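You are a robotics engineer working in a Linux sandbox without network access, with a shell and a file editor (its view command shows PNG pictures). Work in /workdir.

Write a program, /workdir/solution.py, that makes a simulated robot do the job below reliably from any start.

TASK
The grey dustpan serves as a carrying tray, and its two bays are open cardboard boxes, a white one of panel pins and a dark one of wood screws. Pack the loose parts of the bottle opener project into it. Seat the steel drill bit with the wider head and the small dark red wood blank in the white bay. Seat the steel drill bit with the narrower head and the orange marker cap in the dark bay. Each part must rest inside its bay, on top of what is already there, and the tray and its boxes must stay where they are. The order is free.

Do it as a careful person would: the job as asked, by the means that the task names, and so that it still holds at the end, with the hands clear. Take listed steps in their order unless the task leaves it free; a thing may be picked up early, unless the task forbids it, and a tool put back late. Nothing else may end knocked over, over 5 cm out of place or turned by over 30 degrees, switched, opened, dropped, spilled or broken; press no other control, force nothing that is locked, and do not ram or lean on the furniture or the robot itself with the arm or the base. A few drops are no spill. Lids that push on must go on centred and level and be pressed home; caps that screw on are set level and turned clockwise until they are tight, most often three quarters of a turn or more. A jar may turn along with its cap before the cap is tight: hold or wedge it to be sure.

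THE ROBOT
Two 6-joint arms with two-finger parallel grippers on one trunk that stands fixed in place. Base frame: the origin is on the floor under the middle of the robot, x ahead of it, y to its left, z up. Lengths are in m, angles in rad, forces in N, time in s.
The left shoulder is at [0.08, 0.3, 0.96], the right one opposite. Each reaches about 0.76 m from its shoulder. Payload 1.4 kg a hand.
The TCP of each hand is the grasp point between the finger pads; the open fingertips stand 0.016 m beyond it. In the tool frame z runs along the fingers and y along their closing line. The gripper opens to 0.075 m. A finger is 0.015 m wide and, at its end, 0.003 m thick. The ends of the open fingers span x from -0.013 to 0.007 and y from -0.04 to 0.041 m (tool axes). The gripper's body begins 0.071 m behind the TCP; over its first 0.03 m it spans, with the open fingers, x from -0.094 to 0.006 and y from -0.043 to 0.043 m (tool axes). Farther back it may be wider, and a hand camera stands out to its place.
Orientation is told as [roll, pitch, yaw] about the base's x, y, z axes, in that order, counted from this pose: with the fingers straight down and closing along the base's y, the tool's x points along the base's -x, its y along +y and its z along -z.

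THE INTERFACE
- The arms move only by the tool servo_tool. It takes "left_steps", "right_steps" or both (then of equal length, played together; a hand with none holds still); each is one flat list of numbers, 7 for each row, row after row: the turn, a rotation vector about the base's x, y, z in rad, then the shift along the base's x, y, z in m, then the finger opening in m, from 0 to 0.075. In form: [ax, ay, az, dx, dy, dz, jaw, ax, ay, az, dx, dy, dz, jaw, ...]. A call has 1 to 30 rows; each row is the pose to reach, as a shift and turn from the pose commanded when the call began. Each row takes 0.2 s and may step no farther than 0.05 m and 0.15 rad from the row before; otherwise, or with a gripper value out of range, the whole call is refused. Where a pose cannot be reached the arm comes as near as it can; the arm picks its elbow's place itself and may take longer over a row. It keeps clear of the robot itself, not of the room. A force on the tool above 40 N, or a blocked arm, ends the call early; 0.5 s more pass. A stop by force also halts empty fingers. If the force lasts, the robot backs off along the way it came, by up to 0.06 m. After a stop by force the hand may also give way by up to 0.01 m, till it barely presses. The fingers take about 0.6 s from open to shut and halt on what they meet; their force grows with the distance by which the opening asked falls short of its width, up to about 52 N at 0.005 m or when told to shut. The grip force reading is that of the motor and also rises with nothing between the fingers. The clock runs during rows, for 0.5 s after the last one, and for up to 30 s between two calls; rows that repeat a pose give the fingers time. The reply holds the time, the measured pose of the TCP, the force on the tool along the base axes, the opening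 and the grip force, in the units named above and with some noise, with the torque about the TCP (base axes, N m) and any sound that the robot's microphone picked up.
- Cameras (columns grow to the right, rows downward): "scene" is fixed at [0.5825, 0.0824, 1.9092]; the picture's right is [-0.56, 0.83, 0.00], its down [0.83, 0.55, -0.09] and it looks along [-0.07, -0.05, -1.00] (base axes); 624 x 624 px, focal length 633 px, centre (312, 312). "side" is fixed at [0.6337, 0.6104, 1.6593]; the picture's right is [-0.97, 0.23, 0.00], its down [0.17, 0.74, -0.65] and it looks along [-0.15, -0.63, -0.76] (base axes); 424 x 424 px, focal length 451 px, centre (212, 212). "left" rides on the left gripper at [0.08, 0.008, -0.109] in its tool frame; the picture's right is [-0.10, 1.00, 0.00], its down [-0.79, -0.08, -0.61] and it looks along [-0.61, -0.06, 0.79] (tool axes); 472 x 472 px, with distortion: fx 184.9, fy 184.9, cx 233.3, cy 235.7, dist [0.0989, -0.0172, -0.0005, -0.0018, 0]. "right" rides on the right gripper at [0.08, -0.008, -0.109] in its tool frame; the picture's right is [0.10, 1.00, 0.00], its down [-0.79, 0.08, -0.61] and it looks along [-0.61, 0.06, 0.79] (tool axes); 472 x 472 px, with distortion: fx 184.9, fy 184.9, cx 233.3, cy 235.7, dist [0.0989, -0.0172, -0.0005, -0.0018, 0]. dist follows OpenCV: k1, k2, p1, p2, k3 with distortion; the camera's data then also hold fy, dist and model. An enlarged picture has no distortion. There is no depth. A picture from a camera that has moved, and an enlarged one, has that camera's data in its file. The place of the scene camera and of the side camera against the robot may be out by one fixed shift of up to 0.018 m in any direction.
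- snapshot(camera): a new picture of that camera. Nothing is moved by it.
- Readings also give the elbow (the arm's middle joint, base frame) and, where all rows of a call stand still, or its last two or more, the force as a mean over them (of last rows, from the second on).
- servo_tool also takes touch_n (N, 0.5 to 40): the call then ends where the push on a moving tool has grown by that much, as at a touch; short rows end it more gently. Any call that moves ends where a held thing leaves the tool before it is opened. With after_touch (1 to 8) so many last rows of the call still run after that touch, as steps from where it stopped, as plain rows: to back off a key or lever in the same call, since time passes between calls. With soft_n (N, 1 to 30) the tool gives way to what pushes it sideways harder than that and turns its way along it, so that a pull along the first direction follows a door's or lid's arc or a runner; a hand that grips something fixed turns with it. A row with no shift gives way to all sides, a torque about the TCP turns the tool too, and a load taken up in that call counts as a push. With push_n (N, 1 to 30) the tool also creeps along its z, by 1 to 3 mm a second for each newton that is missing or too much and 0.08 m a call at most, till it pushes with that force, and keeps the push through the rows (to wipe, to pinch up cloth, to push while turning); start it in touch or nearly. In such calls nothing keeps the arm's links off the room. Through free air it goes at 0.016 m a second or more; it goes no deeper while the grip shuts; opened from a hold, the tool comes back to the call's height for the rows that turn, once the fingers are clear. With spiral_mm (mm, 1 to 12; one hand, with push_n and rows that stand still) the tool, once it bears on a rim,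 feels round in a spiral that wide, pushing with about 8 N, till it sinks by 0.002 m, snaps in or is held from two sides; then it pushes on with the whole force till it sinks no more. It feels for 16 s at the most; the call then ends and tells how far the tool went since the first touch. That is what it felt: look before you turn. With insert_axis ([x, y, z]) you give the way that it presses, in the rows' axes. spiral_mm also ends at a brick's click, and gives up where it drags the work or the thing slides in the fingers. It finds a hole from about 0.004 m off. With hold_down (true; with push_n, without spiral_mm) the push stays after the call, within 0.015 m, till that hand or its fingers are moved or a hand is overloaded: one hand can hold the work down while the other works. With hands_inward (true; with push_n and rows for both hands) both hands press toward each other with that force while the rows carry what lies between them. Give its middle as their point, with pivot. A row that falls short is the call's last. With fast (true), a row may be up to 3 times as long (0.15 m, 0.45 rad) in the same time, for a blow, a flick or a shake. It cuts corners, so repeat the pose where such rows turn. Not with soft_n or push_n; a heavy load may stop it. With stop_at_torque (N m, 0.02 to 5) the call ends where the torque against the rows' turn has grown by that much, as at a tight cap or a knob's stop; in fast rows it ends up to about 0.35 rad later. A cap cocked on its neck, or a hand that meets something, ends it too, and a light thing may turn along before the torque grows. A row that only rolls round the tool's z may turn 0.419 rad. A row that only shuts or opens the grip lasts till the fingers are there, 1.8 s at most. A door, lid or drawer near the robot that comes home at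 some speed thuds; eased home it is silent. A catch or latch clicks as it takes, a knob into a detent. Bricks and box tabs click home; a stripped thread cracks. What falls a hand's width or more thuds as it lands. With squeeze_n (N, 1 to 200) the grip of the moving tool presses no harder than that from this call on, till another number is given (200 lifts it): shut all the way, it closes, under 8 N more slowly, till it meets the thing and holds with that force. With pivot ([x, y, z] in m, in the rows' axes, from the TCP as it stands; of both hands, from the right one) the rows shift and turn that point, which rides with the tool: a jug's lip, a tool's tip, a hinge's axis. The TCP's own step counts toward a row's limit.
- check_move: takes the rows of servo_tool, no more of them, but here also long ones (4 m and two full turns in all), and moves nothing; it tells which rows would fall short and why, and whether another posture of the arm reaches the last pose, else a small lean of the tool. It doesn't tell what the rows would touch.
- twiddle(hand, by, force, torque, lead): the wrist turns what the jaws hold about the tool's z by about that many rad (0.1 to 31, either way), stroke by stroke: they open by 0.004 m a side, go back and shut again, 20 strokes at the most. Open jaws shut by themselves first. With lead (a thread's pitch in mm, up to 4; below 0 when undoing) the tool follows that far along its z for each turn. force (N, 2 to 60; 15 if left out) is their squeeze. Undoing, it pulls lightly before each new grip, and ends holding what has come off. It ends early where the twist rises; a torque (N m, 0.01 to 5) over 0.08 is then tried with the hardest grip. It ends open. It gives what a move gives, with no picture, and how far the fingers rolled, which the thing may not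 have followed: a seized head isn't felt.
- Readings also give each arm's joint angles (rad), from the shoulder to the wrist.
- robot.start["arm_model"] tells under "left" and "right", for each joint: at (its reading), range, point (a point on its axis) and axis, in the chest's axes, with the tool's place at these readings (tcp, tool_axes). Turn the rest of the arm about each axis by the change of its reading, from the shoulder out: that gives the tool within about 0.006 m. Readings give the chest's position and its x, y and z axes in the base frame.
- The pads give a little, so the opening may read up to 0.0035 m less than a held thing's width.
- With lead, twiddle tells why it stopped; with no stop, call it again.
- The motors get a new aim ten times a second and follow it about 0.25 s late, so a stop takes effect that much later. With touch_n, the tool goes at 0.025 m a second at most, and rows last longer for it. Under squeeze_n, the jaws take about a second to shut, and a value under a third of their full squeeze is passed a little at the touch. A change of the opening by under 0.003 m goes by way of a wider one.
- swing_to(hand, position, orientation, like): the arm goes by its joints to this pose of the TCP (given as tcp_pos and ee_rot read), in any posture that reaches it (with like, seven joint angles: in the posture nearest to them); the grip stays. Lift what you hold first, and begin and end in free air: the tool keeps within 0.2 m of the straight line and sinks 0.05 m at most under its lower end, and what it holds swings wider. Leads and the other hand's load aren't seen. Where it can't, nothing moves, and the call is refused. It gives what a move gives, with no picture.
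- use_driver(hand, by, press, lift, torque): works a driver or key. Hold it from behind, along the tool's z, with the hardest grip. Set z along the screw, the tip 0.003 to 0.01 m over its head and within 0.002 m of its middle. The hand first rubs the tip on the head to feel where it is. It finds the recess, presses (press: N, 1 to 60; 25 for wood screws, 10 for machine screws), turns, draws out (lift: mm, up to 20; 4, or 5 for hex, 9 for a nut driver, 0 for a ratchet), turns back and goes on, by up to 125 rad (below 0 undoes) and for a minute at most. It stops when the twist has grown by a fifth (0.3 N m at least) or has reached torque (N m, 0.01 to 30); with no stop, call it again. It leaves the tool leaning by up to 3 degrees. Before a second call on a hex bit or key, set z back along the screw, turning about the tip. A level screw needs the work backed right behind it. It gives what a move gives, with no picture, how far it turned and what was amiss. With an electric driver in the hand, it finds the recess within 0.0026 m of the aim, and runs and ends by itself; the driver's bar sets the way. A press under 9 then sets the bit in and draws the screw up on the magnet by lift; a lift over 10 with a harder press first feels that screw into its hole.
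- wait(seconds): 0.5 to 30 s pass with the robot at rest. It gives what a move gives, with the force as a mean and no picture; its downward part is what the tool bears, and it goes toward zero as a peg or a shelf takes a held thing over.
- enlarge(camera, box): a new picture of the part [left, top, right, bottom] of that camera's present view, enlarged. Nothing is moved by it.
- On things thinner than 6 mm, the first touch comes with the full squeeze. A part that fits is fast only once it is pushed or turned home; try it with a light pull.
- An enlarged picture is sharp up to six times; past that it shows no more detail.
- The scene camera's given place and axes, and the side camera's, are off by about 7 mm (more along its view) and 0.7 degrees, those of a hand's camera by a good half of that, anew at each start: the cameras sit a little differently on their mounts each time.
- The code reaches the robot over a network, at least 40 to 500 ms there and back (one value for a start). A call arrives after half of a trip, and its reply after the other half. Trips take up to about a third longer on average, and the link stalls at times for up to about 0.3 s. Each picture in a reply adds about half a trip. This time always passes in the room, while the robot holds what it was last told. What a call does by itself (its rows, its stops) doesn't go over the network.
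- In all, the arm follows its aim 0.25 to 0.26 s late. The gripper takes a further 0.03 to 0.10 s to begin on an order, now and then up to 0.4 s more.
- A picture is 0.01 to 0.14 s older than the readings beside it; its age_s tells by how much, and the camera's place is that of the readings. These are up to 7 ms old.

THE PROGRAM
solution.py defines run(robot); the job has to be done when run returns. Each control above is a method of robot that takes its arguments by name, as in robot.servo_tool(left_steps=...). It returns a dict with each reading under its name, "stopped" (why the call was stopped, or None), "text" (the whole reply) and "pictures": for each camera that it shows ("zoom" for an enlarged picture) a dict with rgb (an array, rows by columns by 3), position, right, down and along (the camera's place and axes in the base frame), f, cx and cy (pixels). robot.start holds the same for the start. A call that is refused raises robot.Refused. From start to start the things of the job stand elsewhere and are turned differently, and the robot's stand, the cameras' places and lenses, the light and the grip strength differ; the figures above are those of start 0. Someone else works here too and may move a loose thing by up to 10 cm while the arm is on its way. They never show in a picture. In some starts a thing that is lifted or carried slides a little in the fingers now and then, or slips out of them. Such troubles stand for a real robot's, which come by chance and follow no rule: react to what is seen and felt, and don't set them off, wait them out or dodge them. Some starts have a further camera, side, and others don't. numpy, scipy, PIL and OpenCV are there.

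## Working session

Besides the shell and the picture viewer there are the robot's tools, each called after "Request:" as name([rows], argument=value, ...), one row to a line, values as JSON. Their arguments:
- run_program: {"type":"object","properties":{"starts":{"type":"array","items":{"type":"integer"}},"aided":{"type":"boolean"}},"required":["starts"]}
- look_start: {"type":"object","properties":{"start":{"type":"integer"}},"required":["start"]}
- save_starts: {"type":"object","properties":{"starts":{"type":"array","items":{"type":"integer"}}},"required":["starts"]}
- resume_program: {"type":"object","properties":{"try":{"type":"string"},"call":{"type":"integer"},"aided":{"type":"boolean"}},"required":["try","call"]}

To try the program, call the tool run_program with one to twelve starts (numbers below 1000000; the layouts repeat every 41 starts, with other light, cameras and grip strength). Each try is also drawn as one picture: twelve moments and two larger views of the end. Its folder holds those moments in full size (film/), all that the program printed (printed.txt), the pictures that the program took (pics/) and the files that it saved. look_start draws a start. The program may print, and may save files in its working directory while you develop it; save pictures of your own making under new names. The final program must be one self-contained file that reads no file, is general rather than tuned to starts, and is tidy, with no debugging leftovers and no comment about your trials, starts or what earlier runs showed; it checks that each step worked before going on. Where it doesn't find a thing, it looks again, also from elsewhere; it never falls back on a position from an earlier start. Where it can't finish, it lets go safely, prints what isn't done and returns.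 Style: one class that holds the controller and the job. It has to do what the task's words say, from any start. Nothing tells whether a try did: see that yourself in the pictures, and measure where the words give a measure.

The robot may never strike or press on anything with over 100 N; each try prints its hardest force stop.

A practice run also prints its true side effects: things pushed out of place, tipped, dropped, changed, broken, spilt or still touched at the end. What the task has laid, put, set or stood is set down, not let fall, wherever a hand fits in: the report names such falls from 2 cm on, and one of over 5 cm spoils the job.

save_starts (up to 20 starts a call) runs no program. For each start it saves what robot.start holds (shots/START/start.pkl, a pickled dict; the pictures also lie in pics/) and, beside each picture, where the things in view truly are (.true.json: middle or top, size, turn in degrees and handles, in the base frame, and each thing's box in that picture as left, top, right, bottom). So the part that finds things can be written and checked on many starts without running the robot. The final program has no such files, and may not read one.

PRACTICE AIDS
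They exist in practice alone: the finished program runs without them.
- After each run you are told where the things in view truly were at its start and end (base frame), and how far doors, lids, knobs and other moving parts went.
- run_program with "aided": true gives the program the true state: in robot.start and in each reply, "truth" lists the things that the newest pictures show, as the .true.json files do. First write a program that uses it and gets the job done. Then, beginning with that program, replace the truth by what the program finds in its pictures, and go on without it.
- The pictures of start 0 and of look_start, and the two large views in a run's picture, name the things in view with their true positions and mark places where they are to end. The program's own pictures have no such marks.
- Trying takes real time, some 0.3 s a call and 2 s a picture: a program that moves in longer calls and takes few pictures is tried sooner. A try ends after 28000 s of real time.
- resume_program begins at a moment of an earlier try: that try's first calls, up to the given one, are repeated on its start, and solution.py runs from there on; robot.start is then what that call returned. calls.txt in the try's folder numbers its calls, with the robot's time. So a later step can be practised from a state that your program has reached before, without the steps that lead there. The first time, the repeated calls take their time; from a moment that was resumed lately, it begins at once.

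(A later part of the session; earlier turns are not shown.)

```bash
cd /workdir && cat dev/kin.py && cat dev/vis.py && cat dev/e4.py
```

```text
import numpy as np, pickle, cv2, time
from scipy.spatial.transform import Rotation as Rot
DOWN=np.diag([-1.,1.,-1.])
def rv(v): return Rot.from_rotvec(v).as_matrix()
def lg(R): return Rot.from_matrix(R).as_rotvec()
def pose_of(r,h): return np.array(r[h+'_tcp_pos']), Rot.from_euler('xyz',r[h+'_ee_rot']).as_matrix()@DOWN
class Arm:
    def __init__(s,start,h):
        m=start['arm_model'][h]; s.h=h
        k=[0,1,3,4,5,6]; s.k=k
        c=np.array(start['chest position'])
        s.q0=np.array(m['at'])[k]; s.rng=np.array(m['range'])[k]
        s.pt=np.array(m['point'])[k]+c; s.ax=np.array(m['axis'])[k]; s.ax/=np.linalg.norm(s.ax,axis=1)[:,None]
        s.p0=np.array(m['tcp'])+c; s.R0=Rot.from_matrix(np.array(m['tool_axes']).T).as_matrix()
    def fk(s,q,jac=False):
        R=np.eye(3); t=np.zeros(3); A=[];P=[]
        for i in range(6):
            A.append(R@s.ax[i]);P.append(R@s.pt[i]+t)
            Ri=rv(s.ax[i]*(q[i]-s.q0[i])); t=t+R@(s.pt[i]-Ri@s.pt[i]); R=R@Ri
        p=R@s.p0+t
        if jac:
            A=np.array(A);P=np.array(P)
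            return p,R@s.R0,np.vstack([np.cross(A,p-P).T,A.T])
        return p,R@s.R0
    def ik(s,p,R,q):
        q=np.array(q,float)
        for _ in range(100):
            a,B,J=s.fk(q,True); e=np.r_[p-a,lg(R@B.T)]
            if np.abs(e).max()<1e-5: break
            d=np.linalg.solve(J.T@J+1e-4*np.eye(6),J.T@e); q=np.clip(q+d*min(1,.3/np.abs(d).max()),s.rng[:,0],s.rng[:,1])
        return q,np.abs(e).max()
def tool(yaw,tilt,roll):
    return rv([0,0,np.radians(yaw)])@rv([0,-np.radians(tilt),0])@rv([0,0,np.radians(roll)])@DOWN
def proj(p,X):
    d=np.array(X)-p['position']; z=d@p['along']
    return p['cx']+p['f']*(d@p['right'])/z, p['cy']+p['f']*(d@p['down'])/z
class Ctl:
    def __init__(s,robot):
        s.robot=robot; s.r=robot.start; s.arm={h:Arm(robot.start,h) for h in('left','right')}; s.jaw={'left':.075,'right':.075}; s.log=[]
    def q(s,h): return np.array(s.r[h+'_joint angles'])[[0,1,3,4,5,6]]
    def pose(s,h): return pose_of(s.r,h)
    def go(s,h,p,R,jaw=None,step=.03,**kw):
        if jaw is not None: s.jaw[h]=jaw
        a,B=s.pose(h); d=np.array(p)-a; w=lg(R@B.T)
        n=int(max(np.linalg.norm(d)/step,np.linalg.norm(w)/.12))+1
        rows=[]
        for i in range(1,n+1): rows+=[*(w*i/n),*(d*i/n),s.jaw[h]]
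        s.r=s.robot.servo_tool(**{h+'_steps':[float(x) for x in rows]},**kw)
        a,B=s.pose(h); f=s.arm[h].fk(s.q(h))
        print(h,'t',s.r['time'],'err mm',np.round((a-p)*1e3,1),'deg',np.round(np.degrees(lg(B@R.T)),1),'fk',np.round((f[0]-a)*1e3,1),np.round(np.degrees(lg(f[1]@B.T)),1),'F',s.r[h+'_force'],s.r['stopped'],[v for k,v in s.r.items() if 'reach' in k])
    def shot(s,cam,tag,box=None):
        r=s.robot.snapshot(camera=cam) if box is None else s.robot.enlarge(camera=cam,box=[int(x) for x in box])
        p=list(r['pictures'].values())[0]
        s.log.append(dict(cam=cam,tag=tag,pic=p,r={k:v for k,v in s.r.items() if k not in('pictures','text')},truth=r.get('truth')))
        return p
    def zoom(s,cam,X,half,tag):
        p=s.robot.start['pictures'][cam]; u,v=proj(p,X); n=p['rgb'].shape[0]
        h=half*p['f']/((np.array(X)-p['position'])@p['along']); u=np.clip(u,h,n-h); v=np.clip(v,h,n-h)
        return s.shot(cam,tag,[u-h,v-h,u+h,v+h])
    def save(s): pickle.dump(dict(start=s.robot.start,log=s.log),open('log.pkl','wb'))
    def goq(s,h,q,jaw=None,**kw):
        if jaw is not None: s.jaw[h]=jaw
        A=s.arm[h]; q0=s.q(h); a,B=A.fk(q0)
        for n in range(1,31):
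            P=[A.fk(q0+(q-q0)*i/n) for i in range(n+1)]
            if all(np.linalg.norm(x[0]-y[0])<.035 and np.linalg.norm(lg(x[1]@y[1].T))<.13 for x,y in zip(P,P[1:])): break
        rows=[]
        for p,R in P[1:]: rows+=[*lg(R@B.T),*(p-a),s.jaw[h]]
        s.r=s.robot.servo_tool(**{h+'_steps':[float(x) for x in rows]},**kw)
        if s.r['stopped']: print(h,'dq',np.round((s.q(h)-q)*1e3),s.r['stopped'],[v for k,v in s.r.items() if 'reach' in k])
    def to(s,h,p,tilt,roll,jaw=None):
        A=s.arm[h]; yaw=np.degrees(np.arctan2(p[1]-A.pt[0][1],p[0]-A.pt[0][0]))
        for t in range(tilt,90,5):
            q,e=A.ik(np.array(p),tool(yaw,t,roll),A.q0)
            if e<1e-3 and q[2]>.6 and q[3]<1.45: break
        s.goq(h,q,jaw)
import sys; sys.path.insert(0,'dev')
from kin import *
from scipy import ndimage as ndi
def cam_of(p):
    return dict(pos=np.array(p['position'],float),R=Rot.from_matrix(np.array([p['right'],p['down'],p['along']]).T).as_matrix(),f=p['f'],fy=p.get('fy',p['f']),cx=p['cx'],cy=p['cy'],dist=p.get('dist'),rgb=p['rgb'])
def project(c,X):
    d=(X-c['pos'])@c['R']; z=np.maximum(d[...,2],1e-3); x=d[...,0]/z; y=d[...,1]/z
    if c['dist'] is not None:
        k1,k2,p1,p2,k3=c['dist']; r=np.minimum(x*x+y*y,3.); g=1+r*(k1+r*(k2+r*k3))
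        x=np.clip(x,-3,3);y=np.clip(y,-3,3)
        x,y=x*g+2*p1*x*y+p2*(r+2*x*x),y*g+p1*(r+2*y*y)+2*p2*x*y
    return np.stack([c['cx']-.5+c['f']*x,c['cy']-.5+c['fy']*y],-1)
def ortho(c,ctr,half,res,z=.9):
    a=np.arange(-half,half,res); X,Y=np.meshgrid(a,a,indexing='ij')
    uv=project(c,np.dstack([X+ctr[0],Y+ctr[1],X*0+z])).astype('f')
    return cv2.remap(c['rgb'],uv[...,0],uv[...,1],cv2.INTER_LINEAR)
def blur(a,s): return cv2.GaussianBlur(a.astype('f'),(0,0),s)
def chroma(rgb,s=1.):
    l=np.log(blur(rgb,s)+4); return l[...,0]-l[...,1],l[...,1]-l[...,2]
def wood_tint(a,b):
    m=(b>.25)&(a>.08)&(a<.55)
    return (np.median(a[m]),np.median(b[m])) if m.any() else (.28,.5)
def wood_mask(rgb):
    a,b=chroma(rgb); a0,b0=wood_tint(a,b)
    return (np.abs(a-a0-.03)<.13)&(b>b0-.16)&(b<b0+.3)
def grain(rgb,mask,res):
    m=mask.astype('f'); g=np.log(rgb.astype('f').mean(2)+5)*m
    sm=lambda v,s: blur(v,s/res)/np.maximum(blur(m,s/res),1e-3)
    b=(sm(g,.0006)-sm(g,.003))*m
    return b/np.sqrt(sm(b*b,.008)+.012**2)
def samp(im,uv):
    n=len(uv); k=-n%1024
    u=np.pad(uv.astype('f'),((0,k),(0,0))).reshape(-1,1024,2)
    o=cv2.remap(im,u,None,cv2.INTER_LINEAR)
    return o.reshape(n+k,*im.shape[2:])[:n]
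RES=.0005; ORG=np.array([.25,-.7]); Z=.9
def make_map(pics):
    X,Y=np.meshgrid(ORG[0]+RES*np.arange(1500),ORG[1]+RES*np.arange(2800),indexing='ij')
    P=np.dstack([X,Y,X*0+Z]).astype('f'); S=0;W=0
    for p in pics:
        c=cam_of(p); uv=project(c,P).astype('f')
        im=cv2.remap(c['rgb'],uv,None,cv2.INTER_LINEAR)
        m=cv2.remap(wood_mask(c['rgb']).astype('u1'),uv,None,cv2.INTER_NEAREST)
        m=cv2.erode(cv2.medianBlur(m,5),np.ones((13,13)))
        S=S+grain(im,m,RES);W=W+m
    G=(S/np.maximum(W,1)).astype('f'); gx,gy=np.gradient(G,RES)
    return np.dstack([G,gx,gy,W>0]).astype('f')
def hit(pos,R,rays):
    d=rays@R.T; t=(Z-pos[2])/np.minimum(d[...,2],-1e-3); return d*t[...,None]
def refine(M,rays,val,pos,R,pos0,R0,n,sig=(.02,.07)):
    for _ in range(n):
        d=hit(pos,R,rays); s=samp(M,((pos[:2]+d[:,:2]-ORG)/RES)[:,::-1]); ok=s[:,3]>.99
        if ok.sum()<100: return pos,R,0,0,None
        d=d[ok]; s=s[ok]; v=val[ok]
        g=np.c_[s[:,1],s[:,2],-(s[:,1]*d[:,0]+s[:,2]*d[:,1])/d[:,2]]
        J=np.c_[g,np.cross(d,g)]
        ncc=v@s[:,0]/np.sqrt((v@v)*(s[:,0]@s[:,0])); k=np.sqrt((s[:,0]@s[:,0])/(v@v))
        H=J.T@J/30; Pr=np.diag(np.repeat(sig,3)**-2.)
        e=np.r_[pos0-pos,lg(R0@R.T)]
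        x=np.linalg.solve(H+Pr,J.T@(v*k/max(ncc,.6)-s[:,0])/30+Pr@e)
        pos=pos+x[:3]; R=rv(x[3:])@R
    return pos,R,ncc,ok.sum(),H
def locate(M,c,tries=150,verbose=False):
    res=.0007; half=.25
    wm=wood_mask(c['rgb']); a=np.arange(-half,half,res); X,Y=np.meshgrid(a,a,indexing='ij'); h=c['pos'][2]-Z
    D=np.dstack([X,Y,X*0-h]); uv=project(c,c['pos']+D).astype('f')
    im=cv2.remap(c['rgb'],uv,None,cv2.INTER_LINEAR)
    m=cv2.remap(cv2.erode(cv2.medianBlur(wm.astype('u1'),5),np.ones((5,5)),borderValue=0),uv,None,cv2.INTER_NEAREST)
    du=np.gradient(uv,axis=0); dv=np.gradient(uv,axis=1)
    fine=np.abs(du[...,0]*dv[...,1]-du[...,1]*dv[...,0])/np.maximum(np.linalg.norm(dv,axis=2),1e-6)/res*1e-3   # px per mm across grain
    m=(m>0)&(fine>.35)&(D@c['R'][:,2]>.02)
    G=grain(im,m,res)
    dens=blur(cv2.resize((m*np.minimum(fine,1)*samp(M,((c['pos'][:2]+D[...,:2].reshape(-1,2)-ORG)/RES)[:,::-1])[:,3].reshape(m.shape)).astype('f'),None,fx=.1,fy=.1,interpolation=cv2.INTER_AREA),5)
    ij=np.array(np.unravel_index(dens.argmax(),dens.shape))*10; ctr=D[ij[0],ij[1]]
    rng=np.random.default_rng(0)
    idx=np.flatnonzero(m); idx=rng.choice(idx,min(len(idx),12000),replace=False)
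    Dd=D.reshape(-1,3)[idx]; rays=Dd@c['R']; val=G.ravel()[idx]; dist=np.linalg.norm(Dd-ctr,axis=1)
    cand=[]; M1=M[::2,::2,0].copy(); b=np.arange(-55,56)*.001; BX,BY=np.meshgrid(b,b,indexing='ij'); B=np.dstack([BX,BY,BX*0])
    for t in range(tries):
        R=rv(rng.normal(size=3)*.05*(t>0))@c['R']; pos=c['pos']+[0,0,rng.normal()*.007*(t>0)]
        o=pos+hit(pos,R,ctr@c['R']); k=np.round((o[:2]-ORG)/.001).astype(int); o[:2]=ORG+k*.001
        src=hit(c['pos'],c['R'],(o+B-pos)@R)
        pt=cv2.remap(G,((src[...,1::-1]+half)/res).astype('f'),None,cv2.INTER_LINEAR)
        S=45; r=cv2.matchTemplate(M1[k[0]-55-S:k[0]+56+S,k[1]-55-S:k[1]+56+S],pt,cv2.TM_CCORR)/np.sqrt((pt*pt).sum()*(pt!=0).sum()+1e-9)
        j=np.unravel_index(r.argmax(),r.shape); cand.append((r.max(),pos+[(j[0]-S)*.001,(j[1]-S)*.001,0],R))
    cand.sort(key=lambda x:-x[0]); out=[]
    for s,pos,R in cand[:12]:
        for rad in (.06,.09,.14,.5):
            k=np.flatnonzero(dist<rad)[:3000]; pos,R,ncc,n,H=refine(M,rays[k],val[k],pos,R,c['pos'],c['R'],6)
        out.append((ncc,pos,R))
    if verbose: print('   ',np.round([o[0] for o in out],2))
    _,pos,R=max(out,key=lambda x:x[0])
    return refine(M,rays,val,pos,R,c['pos'],c['R'],15)
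def run(robot):
    c=Ctl(robot)
    T={t['name']:np.array(t['centre']) for t in robot.start['truth']}
    w=T['box of panel pins']; d=T['box of wood screws']; m=(w+d)/2
    for h,sg in (('left',1),('right',-1)):
        q=c.q(h); q[1]-=.4; c.goq(h,q)
        c.to(h,[.30,sg*.38,1.0],15,0)
    c.shot('scene','all')
    c.zoom('scene',m,.14,'pan')
    for n in ['35 mm Forstner bit','red hardwood blank','20 mm Forstner bit','orange marker cap']: c.zoom('scene',T[n],.15,n)
    for h,sg in (('left',1),('right',-1)):
        c.to(h,[m[0]-.07,m[1]+sg*.33,1.0],15,sg*80); c.shot(h,'open',[110,150,360,400]); c.shot(h,'cal')
    c.save()
```

View /workdir/start0/pics/000_scene.png

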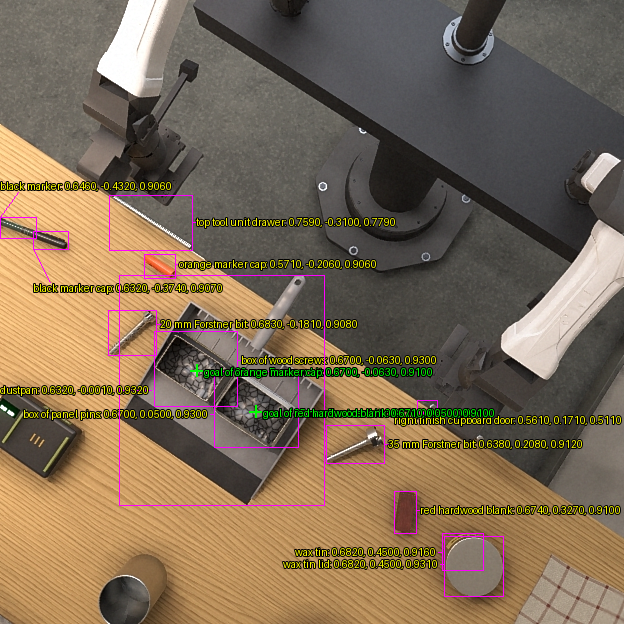

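View /workdir/start0/pics/000_side.png

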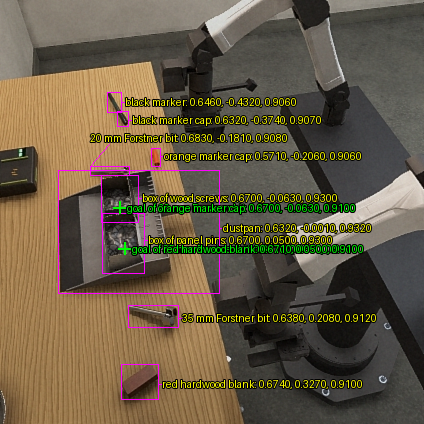

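View /workdir/dev/t.png

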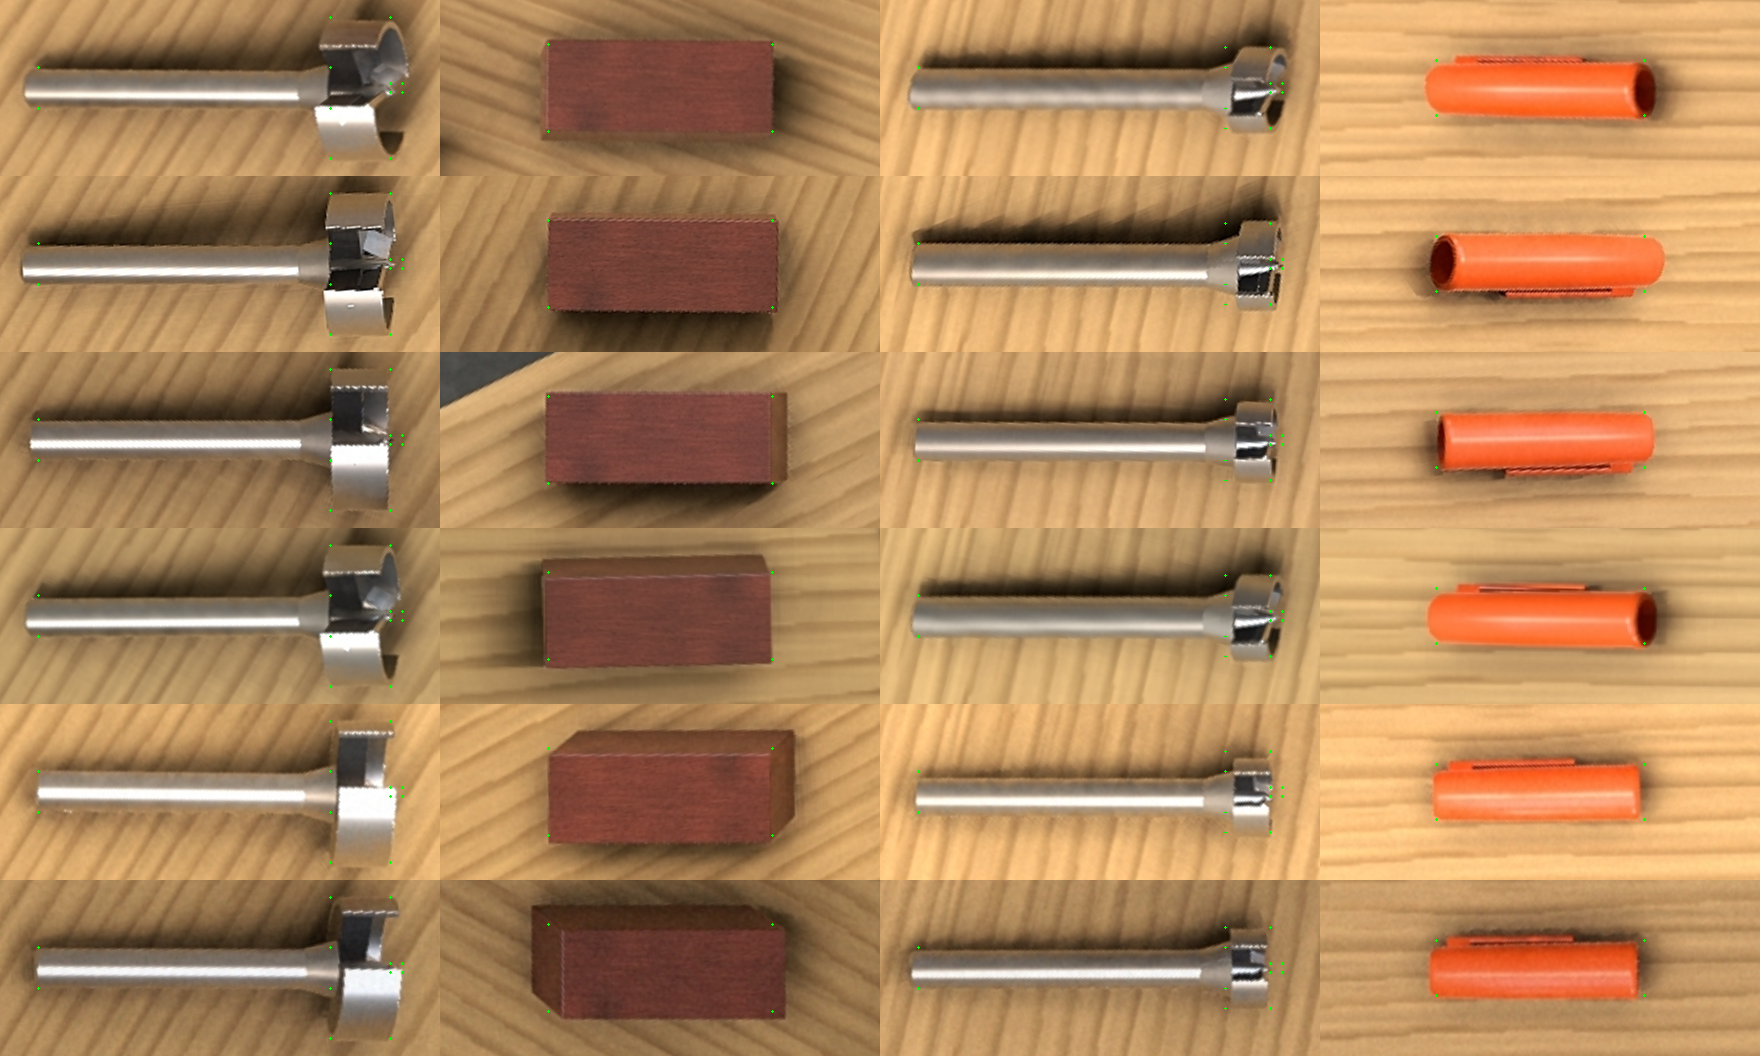

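```bash
cd /workdir && cat dev/g6.py dev/g5.py dev/g7.py dev/g8.py dev/summ.py; cat shots/0/pics/000_scene.true.json | head -c 5000; python3 -c "
import pickle
s=pickle.load(open('shots/0/start.pkl','rb'))
print(s['arm_model']); print([k for k in s])"
```

```text
from vis import *
from scipy.optimize import least_squares
np.set_printoptions(suppress=True,linewidth=200)
for s in (4,2,3):
    D=pickle.load(open(f'runs/004_start{s}/log.pkl','rb')); O=pickle.load(open(f'dev/loc{s}.pkl','rb'))
    rows=[]
    for e,pos,R,ncc,H in O:
        h=e['cam']; A=Arm(D['start'],h); c=cam_of(e['pic']); q=np.array(e['r'][h+'_joint angles'])[A.k]
        p,Rt,J=A.fk(q,True); J=J.copy(); J[:3]+=np.cross(J[3:].T,c['pos']-p).T
        y=np.r_[pos-c['pos'],lg(R@c['R'].T)]
        B=np.zeros((6,7+24)); o=7+12*(h=='right'); d=c['pos']-[.6,0,.9]
        B[:6,:6]=np.eye(6); B[:3,3:6]=np.cross(np.eye(3),d).T; B[:3,6]=d
        B[:,o:o+6]=J; B[:3,o+6:o+9]=Rt; B[3:,o+9:o+12]=Rt
        C=np.linalg.inv(H)+np.diag([.0007]*3+[.003]*3)**2
        rows.append((B,y,np.linalg.inv(C),e,p-c['pos']))
    sig=np.r_[[.015]*3,[.01]*3,.02,np.tile(np.r_[[.005]*3,.02,.02,.06,[.005]*3,[.007]*3],2)]
    w=np.ones(len(rows))
    for it in range(20):
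        th=np.linalg.solve(np.diag(sig**-2)+sum(k*B.T@W@B for k,(B,y,W,*_) in zip(w,rows)),sum(k*B.T@W@y for k,(B,y,W,*_) in zip(w,rows)))
        w=np.array([1/(1+(y-B@th)@W@(y-B@th)/12) for B,y,W,*_ in rows])
    print('\n',s,'map',np.round(th[:7]*1e3,1)); print(np.round(th[7:].reshape(2,12)*1e3,1))
    for k,(B,y,W,e,d) in zip(w,rows):
        r=y-B@th
        if e['tag'][-1]!='z': print(e['cam'][0]+e['tag'][:2],np.round((r[:3]+np.cross(r[3:],d))*1e3,1),end=' ')
from vis import *
np.set_printoptions(suppress=True,linewidth=200)
for s in sys.argv[1:]:
    D=pickle.load(open(f'runs/004_start{s}/log.pkl','rb'));L=D['log']
    M=make_map([e['pic'] for e in L if e['cam']=='scene']); out=[]
    for i,e in enumerate(L):
        if e['cam']=='scene': continue
        c=cam_of(e['pic']); t=time.time()
        pos,R,ncc,n,H=locate(M,c)
        p,Rt=pose_of(e['r'],e['cam']); dR=R@c['R'].T; tcp=pos+dR@(p-c['pos'])
        if H is None: print(i,'none'); continue
        A=np.c_[np.eye(3),np.cross(np.eye(3),tcp-pos).T]; C=A@np.linalg.inv(H)@A.T
        print(i,e['cam'][0],e['tag'][:5],e['tag'][-1],'ncc %.2f'%ncc,n,'rot',np.round(np.degrees(lg(dR)),1),'rot_tool',np.round(np.degrees(Rt.T@lg(dR)),1),'tcp',np.round((tcp-p)*1e3,1),'sd',np.round(np.sqrt(np.diag(C))*1e3,1))
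        out.append((e,pos,R,ncc,H))
    pickle.dump(out,open(f'dev/loc{s}.pkl','wb'))
import pickle,numpy as np,cv2
rows=[]
for s in (2,8):
    O=pickle.load(open(f'runs/005_start{s}/fr.pkl','rb'))
    for h,tag in (('left',1),('left',2),('right',2)):
        o=[x for x in O if x[0]==h and x[1]==tag]; c=np.array([x[2] for x in o]); m=np.array([x[3] for x in o]); m=(m-c[0])*1e3; c=(c-c[0])*1e3
        ims=[]
        for j in range(6):
            im=np.full((200,240,3),255,np.uint8); f=lambda a,b:(int(70+a*3.5),int(140-b*3))
            for k in range(-20,50,10): cv2.line(im,f(k,-30),f(k,60),(225,)*3); cv2.line(im,f(-30,k),f(60,k),(225,)*3)
            cv2.line(im,f(-30,-30),f(60,60),(0,200,0))
            for i in range(len(c)):
                cv2.circle(im,f(c[i,j],m[i,j]),2,(0,0,255) if i else (255,0,0),-1)
                if i: cv2.line(im,f(c[i-1,j],m[i-1,j]),f(c[i,j],m[i,j]),(0,0,0))
            cv2.putText(im,f'{s}{h[0]}{tag} j{j}',(3,12),0,.4,0); cv2.rectangle(im,(0,0),(239,199),0); ims.append(im)
        rows.append(np.hstack(ims))
cv2.imwrite('dev/t.png',np.vstack(rows))
from vis import *
ims=[]
MT={(4,'left'):[-.2,.5,-2.1],(4,'right'):[9.1,0,-3],(2,'left'):[-4.6,1.5,3.7],(2,'right'):[-3.8,3.4,1.8],(3,'left'):[3.6,-3.7,.8],(3,'right'):[2.7,.7,-1.5]}
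MR={(4,'left'):[7.4,1.9,.6],(4,'right'):[5.9,-1.4,.2],(2,'left'):[10.2,-1.2,-1.7],(2,'right'):[.1,-4.6,-1.5],(3,'left'):[4.4,.8,.7],(3,'right'):[-2.3,4.9,-1.1]}
for s in (4,2,3):
    for e in pickle.load(open(f'runs/004_start{s}/log.pkl','rb'))['log']:
        if e['tag']!='open': continue
        h=e['cam']; c=cam_of(e['pic']); p,R=pose_of(e['r'],h); print(s,h,np.round((c['pos']-p)@R*1e3,1),e['r'][h+'_gripper_width'])
        c['pos']=c['pos']+R@MT[s,h]*1e-3; c['R']=rv(R@MR[s,h]*1e-3)@c['R']
        ys=np.arange(-.08,.08,.0002); zs=np.arange(.03,-.06,-.0002); Y,Zt=np.meshgrid(ys,zs)
        uv=project(c,p+np.dstack([Y*0+.007,Y,Zt])@R.T).astype('f'); im=cv2.remap(c['rgb'][:,:,::-1],uv,None,cv2.INTER_CUBIC)
        im=(255*(im/255.)**.6).astype(np.uint8)
        for i in range(0,800,50):
            cv2.putText(im,'%d'%round(ys[i]*1e3),(i-10,12),0,.4,(0,0,255))
            for j in range(0,450,50): cv2.circle(im,(i,j),1,(0,255,0))
        for j in range(0,450,50): cv2.putText(im,'%d'%round(zs[j]*1e3),(0,j+4),0,.4,(0,0,255))
        ims.append(im[:400])
cv2.imwrite('dev/t.png',np.vstack([np.hstack(ims[i:i+2]) for i in (0,2,4)]))
import pickle,json,sys,glob,numpy as np
for s in sorted(int(x.split('/')[1]) for x in glob.glob('shots/*')):
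    d=pickle.load(open(f'shots/{s}/start.pkl','rb'))
    th={}
    for f in glob.glob(f'shots/{s}/pics/*.true.json'):
        for t in json.load(open(f))['things']: th[t['name']]=t
    p=d['pictures']
    print('==',s,list(p),'scene',p['scene']['position'],p['scene']['along'],p['scene']['f'],p['scene']['rgb'].shape,'chest',d['chest position'],d['left_tcp_pos'],d['right_tcp_pos'], p['left']['f'],p['left']['rgb'].shape)
    for n in ['dustpan','box of panel pins','box of wood screws']+[k for k in th if 'Forstner' in k or 'blank' in k or 'orange' in k]:
        t=th.get(n)
        print('   ',n,t and (t['centre'],t['size'],t['yaw'],t['tilt']))
    print('    others',[k for k in th if not('Forstner' in k or 'blank' in k or 'orange' in k or 'box of' in k or 'dustpan' in k or 'drawer' in k or 'door' in k)])
{"time_s": 0.0, "things": [{"name": "35 mm Forstner bit", "centre": [0.638, 0.208, 0.912], "size": [0.035, 0.035, 0.091], "yaw": -90.0, "tilt": 99, "foot_top_z": [0.884, 0.94], "box": [326, 425, 384, 463]}, {"name": "box of panel pins", "centre": [0.67, 0.05, 0.93], "size": [0.112, 0.072, 0.052], "yaw": -90.0, "tilt": 0, "foot_top_z": [0.903, 0.956], "box": [214, 371, 298, 447]}, {"name": "red hardwood blank", "centre": [0.674, 0.327, 0.91], "size": [0.056, 0.022, 0.021], "yaw": 24.0, "tilt": 0, "foot_top_z": [0.9, 0.921], "box": [394, 491, 416, 533]}, {"name": "20 mm Forstner bit", "centre": [0.683, -0.181, 0.908], "size": [0.02, 0.02, 0.091], "yaw": -90.0, "tilt": 94, "foot_top_z": [0.893, 0.923], "box": [108, 310, 156, 355]}, {"name": "box of wood screws", "centre": [0.67, -0.063, 0.93], "size": [0.112, 0.072, 0.052], "yaw": -90.0, "tilt": 0, "foot_top_z": [0.903, 0.956], "box": [154, 331, 237, 406]}, {"name": "orange marker cap", "centre": [0.571, -0.206, 0.906], "size":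 [0.016, 0.014, 0.052], "yaw": 0.0, "tilt": 90, "foot_top_z": [0.897, 0.916], "box": [144, 254, 175, 278]}, {"name": "black marker cap", "centre": [0.632, -0.374, 0.907], "size": [0.016, 0.014, 0.052], "yaw": -167.0, "tilt": 90, "foot_top_z": [0.897, 0.916], "box": [33, 231, 68, 249]}, {"name": "black marker", "centre": [0.646, -0.432, 0.906], "size": [0.012, 0.012, 0.128], "yaw": -167.0, "tilt": 90, "foot_top_z": [0.898, 0.914], "box": [0, 217, 36, 238]}, {"name": "wax tin", "centre": [0.682, 0.45, 0.916], "size": [0.08, 0.08, 0.033], "yaw": -90.0, "tilt": 0, "foot_top_z": [0.9, 0.933], "box": [442, 533, 483, 570]}, {"name": "wax tin lid", "centre": [0.682, 0.45, 0.931], "size": [0.087, 0.085, 0.01], "yaw": -90.0, "tilt": 0, "foot_top_z": [0.926, 0.936], "box": [444, 536, 503, 596]}, {"name": "top tool unit drawer", "centre": [0.759, -0.31, 0.779], "handles": [[0.514, -0.31, 0.797]], "moves": "slides", "axis": [-1.0, 0.0, 0.0], "now": 0.0, "shut_open": [0.0, 0.475], "box": [109, 195, 192, 250]}, {"name": "dustpan", "centre": [0.632, -0.001, 0.932], "size": [0.343, 0.245, 0.064], "yaw": 0.0, "tilt": 0, "foot_top_z": [0.9, 0.964], "handles": [[0.514, -0.001, 0.949]], "box": [119, 275, 324, 505]}, {"name": "right finish cupboard door", "centre": [0.561, 0.171, 0.511], "handles": [[0.514, 0.294, 0.747]], "moves": "turns", "axis": [0.0, 0.0, 1.0], "pivot": [0.552, 0.002, 0.509], "now": 0.0, "shut_open": [0.0, 108.0], "box": [417, 400, 437, 412]}, {"name": "second tool unit drawer", "centre": [0.759, -0.31, 0.635], "handles": [[0.514, -0.31, 0.653]], "moves": "slides", "axis": [-1.0, 0.0, 0.0], "now": 0.0, "shut_open": [0.0, 0.475]}]}{'left': {'at': [0.00436, 0.46688, 0.0, 1.62769, 1.04179, 1.579, -0.00454], 'range': [[-2.58309, 3.01942], [-1.53589, 2.05949], [0.0, 0.0], [0.03491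, 3.05433], [-1.53589, 1.53589], [0.03491, 3.10669], [-2.05949, 2.05949]], 'point': [[0.06, 0.3, -0.0409], [0.08, 0.2999, 0.0], [0.08, 0.2999, 0.0], [0.1988, 0.2994, 0.2358], [0.441, 0.2983, 0.1652], [0.4809, 0.2982, 0.0914], [0.4416, 0.2986, 0.0559]], 'axis': [[0.0, 0.0, -1.0], [0.0043, 1.0, 0.0], [0.0, 0.0, 0.0], [0.0043, 1.0, 0.0], [0.0043, 1.0, 0.0], [1.0, -0.0043, 0.0053], [-0.0054, -0.0082, 1.0]], 'slides': [False, False, False, False, False, False, False], 'tcp': [0.3983, 0.3001, -0.0753], 'tool_axes': [[-0.9999, 0.0088, -0.0053], [0.0088, 0.9999, 0.0083], [0.0054, 0.0082, -1.0]]}, 'right': {'at': [-0.00367, 0.46792, 0.0, 1.62892, 1.04667, 1.56504, -0.00506], 'range': [[-2.58309, 3.01942], [-1.53589, 2.05949], [0.0, 0.0], [0.03491, 3.05433], [-1.53589, 1.53589], [0.03491, 3.10669], [-2.05949, 2.05949]], 'point': [[0.06, -0.3, -0.0409], [0.08, -0.3, 0.0], [0.08, -0.3, 0.0], [0.1991, -0.3005, 0.2356], [0.4411, -0.3014, 0.1645], [0.4804, -0.3016, 0.0904], [0.4408, -0.3012, 0.0552]], 'axis': [[0.0, 0.0, 1.0], [0.0037, 1.0, 0.0], [0.0, 0.0, 0.0], [0.0037, 1.0, 0.0], [0.0037, 1.0, 0.0], [-1.0, 0.0037, 0.002], [-0.002, 0.0057, -1.0]], 'slides': [False, False, False, False, False, False, False], 'tcp': [0.3966, -0.3005, -0.0757], 'tool_axes': [[-1.0, -0.0013, 0.002], [-0.0013, 1.0, 0.0057], [-0.002, 0.0057, -1.0]]}}
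['stopped', 'text', 'time', 'left_tcp_pos', 'left_ee_rot', 'left_force', 'left_ft_torque', 'left_gripper_width', 'left_grip_force', 'left_joint angles', 'left_elbow', 'right_tcp_pos', 'right_ee_rot', 'right_force', 'right_ft_torque', 'right_gripper_width', 'right_grip_force', 'right_joint angles', 'right_elbow', 'chest position', 'chest axes', 'pictures', 'arm_model']
```

```bash
cd /workdir && cat dev/tile.py; cat dev/e2.py dev/e3.py; python3 - <<'E'
import pickle,cv2,numpy as np
D=pickle.load(open('runs/004_start2/log.pkl','rb'));L=D['log']
print([(i,e['cam'],e['tag']) for i,e in enumerate(L)])
ims=[cv2.resize(e['pic']['rgb'][...,::-1],(400,400)) for e in L if e['cam']!='scene'][:12]
cv2.imwrite('dev/t.png',np.vstack([np.hstack(ims[i:i+4]) for i in range(0,12,4)]))
E
```

```text
import sys,cv2,numpy as np,os
out=sys.argv[1]; n=int(sys.argv[2]); sz=int(sys.argv[3]); ims=[]
for f in sys.argv[4:]:
    im=cv2.imread(f); h,w=im.shape[:2]; k=sz/max(h,w)
    im=cv2.resize(im,(int(w*k),int(h*k)),interpolation=cv2.INTER_AREA if k<1 else cv2.INTER_CUBIC)
    cv2.putText(im,os.path.basename(f)[:-4],(5,18),0,0.55,(0,255,0),1,cv2.LINE_AA); ims.append(im)
H=max(i.shape[0] for i in ims);W=max(i.shape[1] for i in ims)
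ims=[cv2.copyMakeBorder(i,0,H-i.shape[0],0,W-i.shape[1],0) for i in ims]
while len(ims)%n: ims.append(ims[0]*0)
cv2.imwrite(out,np.vstack([np.hstack(ims[i:i+n]) for i in range(0,len(ims),n)]))
def run(robot):
    c=Ctl(robot)
    T={t['name']:np.array(t['centre']) for t in robot.start['truth']}
    w=T['box of panel pins']; d=T['box of wood screws']; m=(w+d)/2
    c.zoom('scene',m,.14,'pan')
    N={'left':['35 mm Forstner bit','red hardwood blank'],'right':['20 mm Forstner bit','orange marker cap']}
    for h in N:
        for n in N[h]: c.zoom('scene',T[n],.14,n)
    for h in N:
        p,R=c.pose(h)
        q=c.q(h); q[1]-=.4; c.goq(h,q)
        c.shot(h,'open',[100,130,370,400])
        for n,roll in zip(N[h],(-15,75)):
            c.to(h,[*T[n][:2],1.01],15,roll,.035); c.shot(h,n)
            c.to(h,[*T[n][:2],.965],15,roll); c.shot(h,n); c.shot(h,n+' z',[100,100,370,370])
            c.to(h,[*T[n][:2],1.03],15,roll)
        b=w if h=='left' else d
        for roll in (80,0,-80):
            c.to(h,[*b[:2],1.03],20,roll,.012); c.shot(h,'box')
        c.to(h,[*b[:2],.99],20,roll); c.shot(h,'box'); c.shot(h,'box z',[100,100,370,370])
        c.to(h,[*b[:2],1.05],20,roll)
        c.goq(h,q)
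    c.save()
def run(robot):
    c=Ctl(robot); out=[]
    for h in ('left','right'):
        A=c.arm[h]; cmd=[c.pose(h)]; qc=[A.ik(*cmd[0],A.q0)[0]]
        def send(q,n=1,tag=0,jaw=.075):
            a,B=cmd[0]; rows=[]
            for i in range(1,n+1):
                p,R=A.fk(qc[0]+(q-qc[0])*i/n); rows+=[*lg(R@B.T),*(p-a),jaw]
            c.r=robot.servo_tool(**{h+'_steps':[float(x) for x in rows]}); cmd[0]=(p,R); qc[0]=q.copy()
            out.append((h,tag,q.copy(),A.ik(*c.pose(h),q)[0],c.q(h),c.r['time'],c.r[h+'_force'],c.r[h+'_ft_torque']))
        q=qc[0].copy(); q[1]-=.4; send(q,6); home=q.copy()
        c.shot(h,'open',[110,150,360,400])
        send(q,1,jaw=.02); send(q,1,jaw=.02); c.shot(h,'narrow',[110,150,360,400])
        y=.3 if h=='left' else -.3
        for tag,(x,t) in enumerate(((.5,25),(.64,55))):
            q=A.ik(np.array([x,y*.7,1.02]),tool(-y*20,t,60),A.q0)[0]
            send(q,14,tag+1)
            if h=='right' and tag==0: continue
            for d in [0,0,10,20,30,40,40,35,30,25,20,15,10,5,0,-5,-10,-15,-15,-15,-10,-5,0,5,10,15,20,25,30]:
                send(q+d*.001,1,tag+1)
        send(home,14)
    pickle.dump(out,open('fr.pkl','wb')); c.save()
[(0, 'scene', 'pan'), (1, 'scene', '35 mm Forstner bit'), (2, 'scene', 'red hardwood blank'), (3, 'scene', '20 mm Forstner bit'), (4, 'scene', 'orange marker cap'), (5, 'left', 'open'), (6, 'left', '35 mm Forstner bit'), (7, 'left', '35 mm Forstner bit'), (8, 'left', '35 mm Forstner bit z'), (9, 'left', 'red hardwood blank'), (10, 'left', 'red hardwood blank'), (11, 'left', 'red hardwood blank z'), (12, 'left', 'box'), (13, 'left', 'box'), (14, 'left', 'box'), (15, 'left', 'box'), (16, 'left', 'box z'), (17, 'right', 'open'), (18, 'right', '20 mm Forstner bit'), (19, 'right', '20 mm Forstner bit'),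 (20, 'right', '20 mm Forstner bit z'), (21, 'right', 'orange marker cap'), (22, 'right', 'orange marker cap'), (23, 'right', 'orange marker cap z'), (24, 'right', 'box'), (25, 'right', 'box'), (26, 'right', 'box'), (27, 'right', 'box'), (28, 'right', 'box z')]
```

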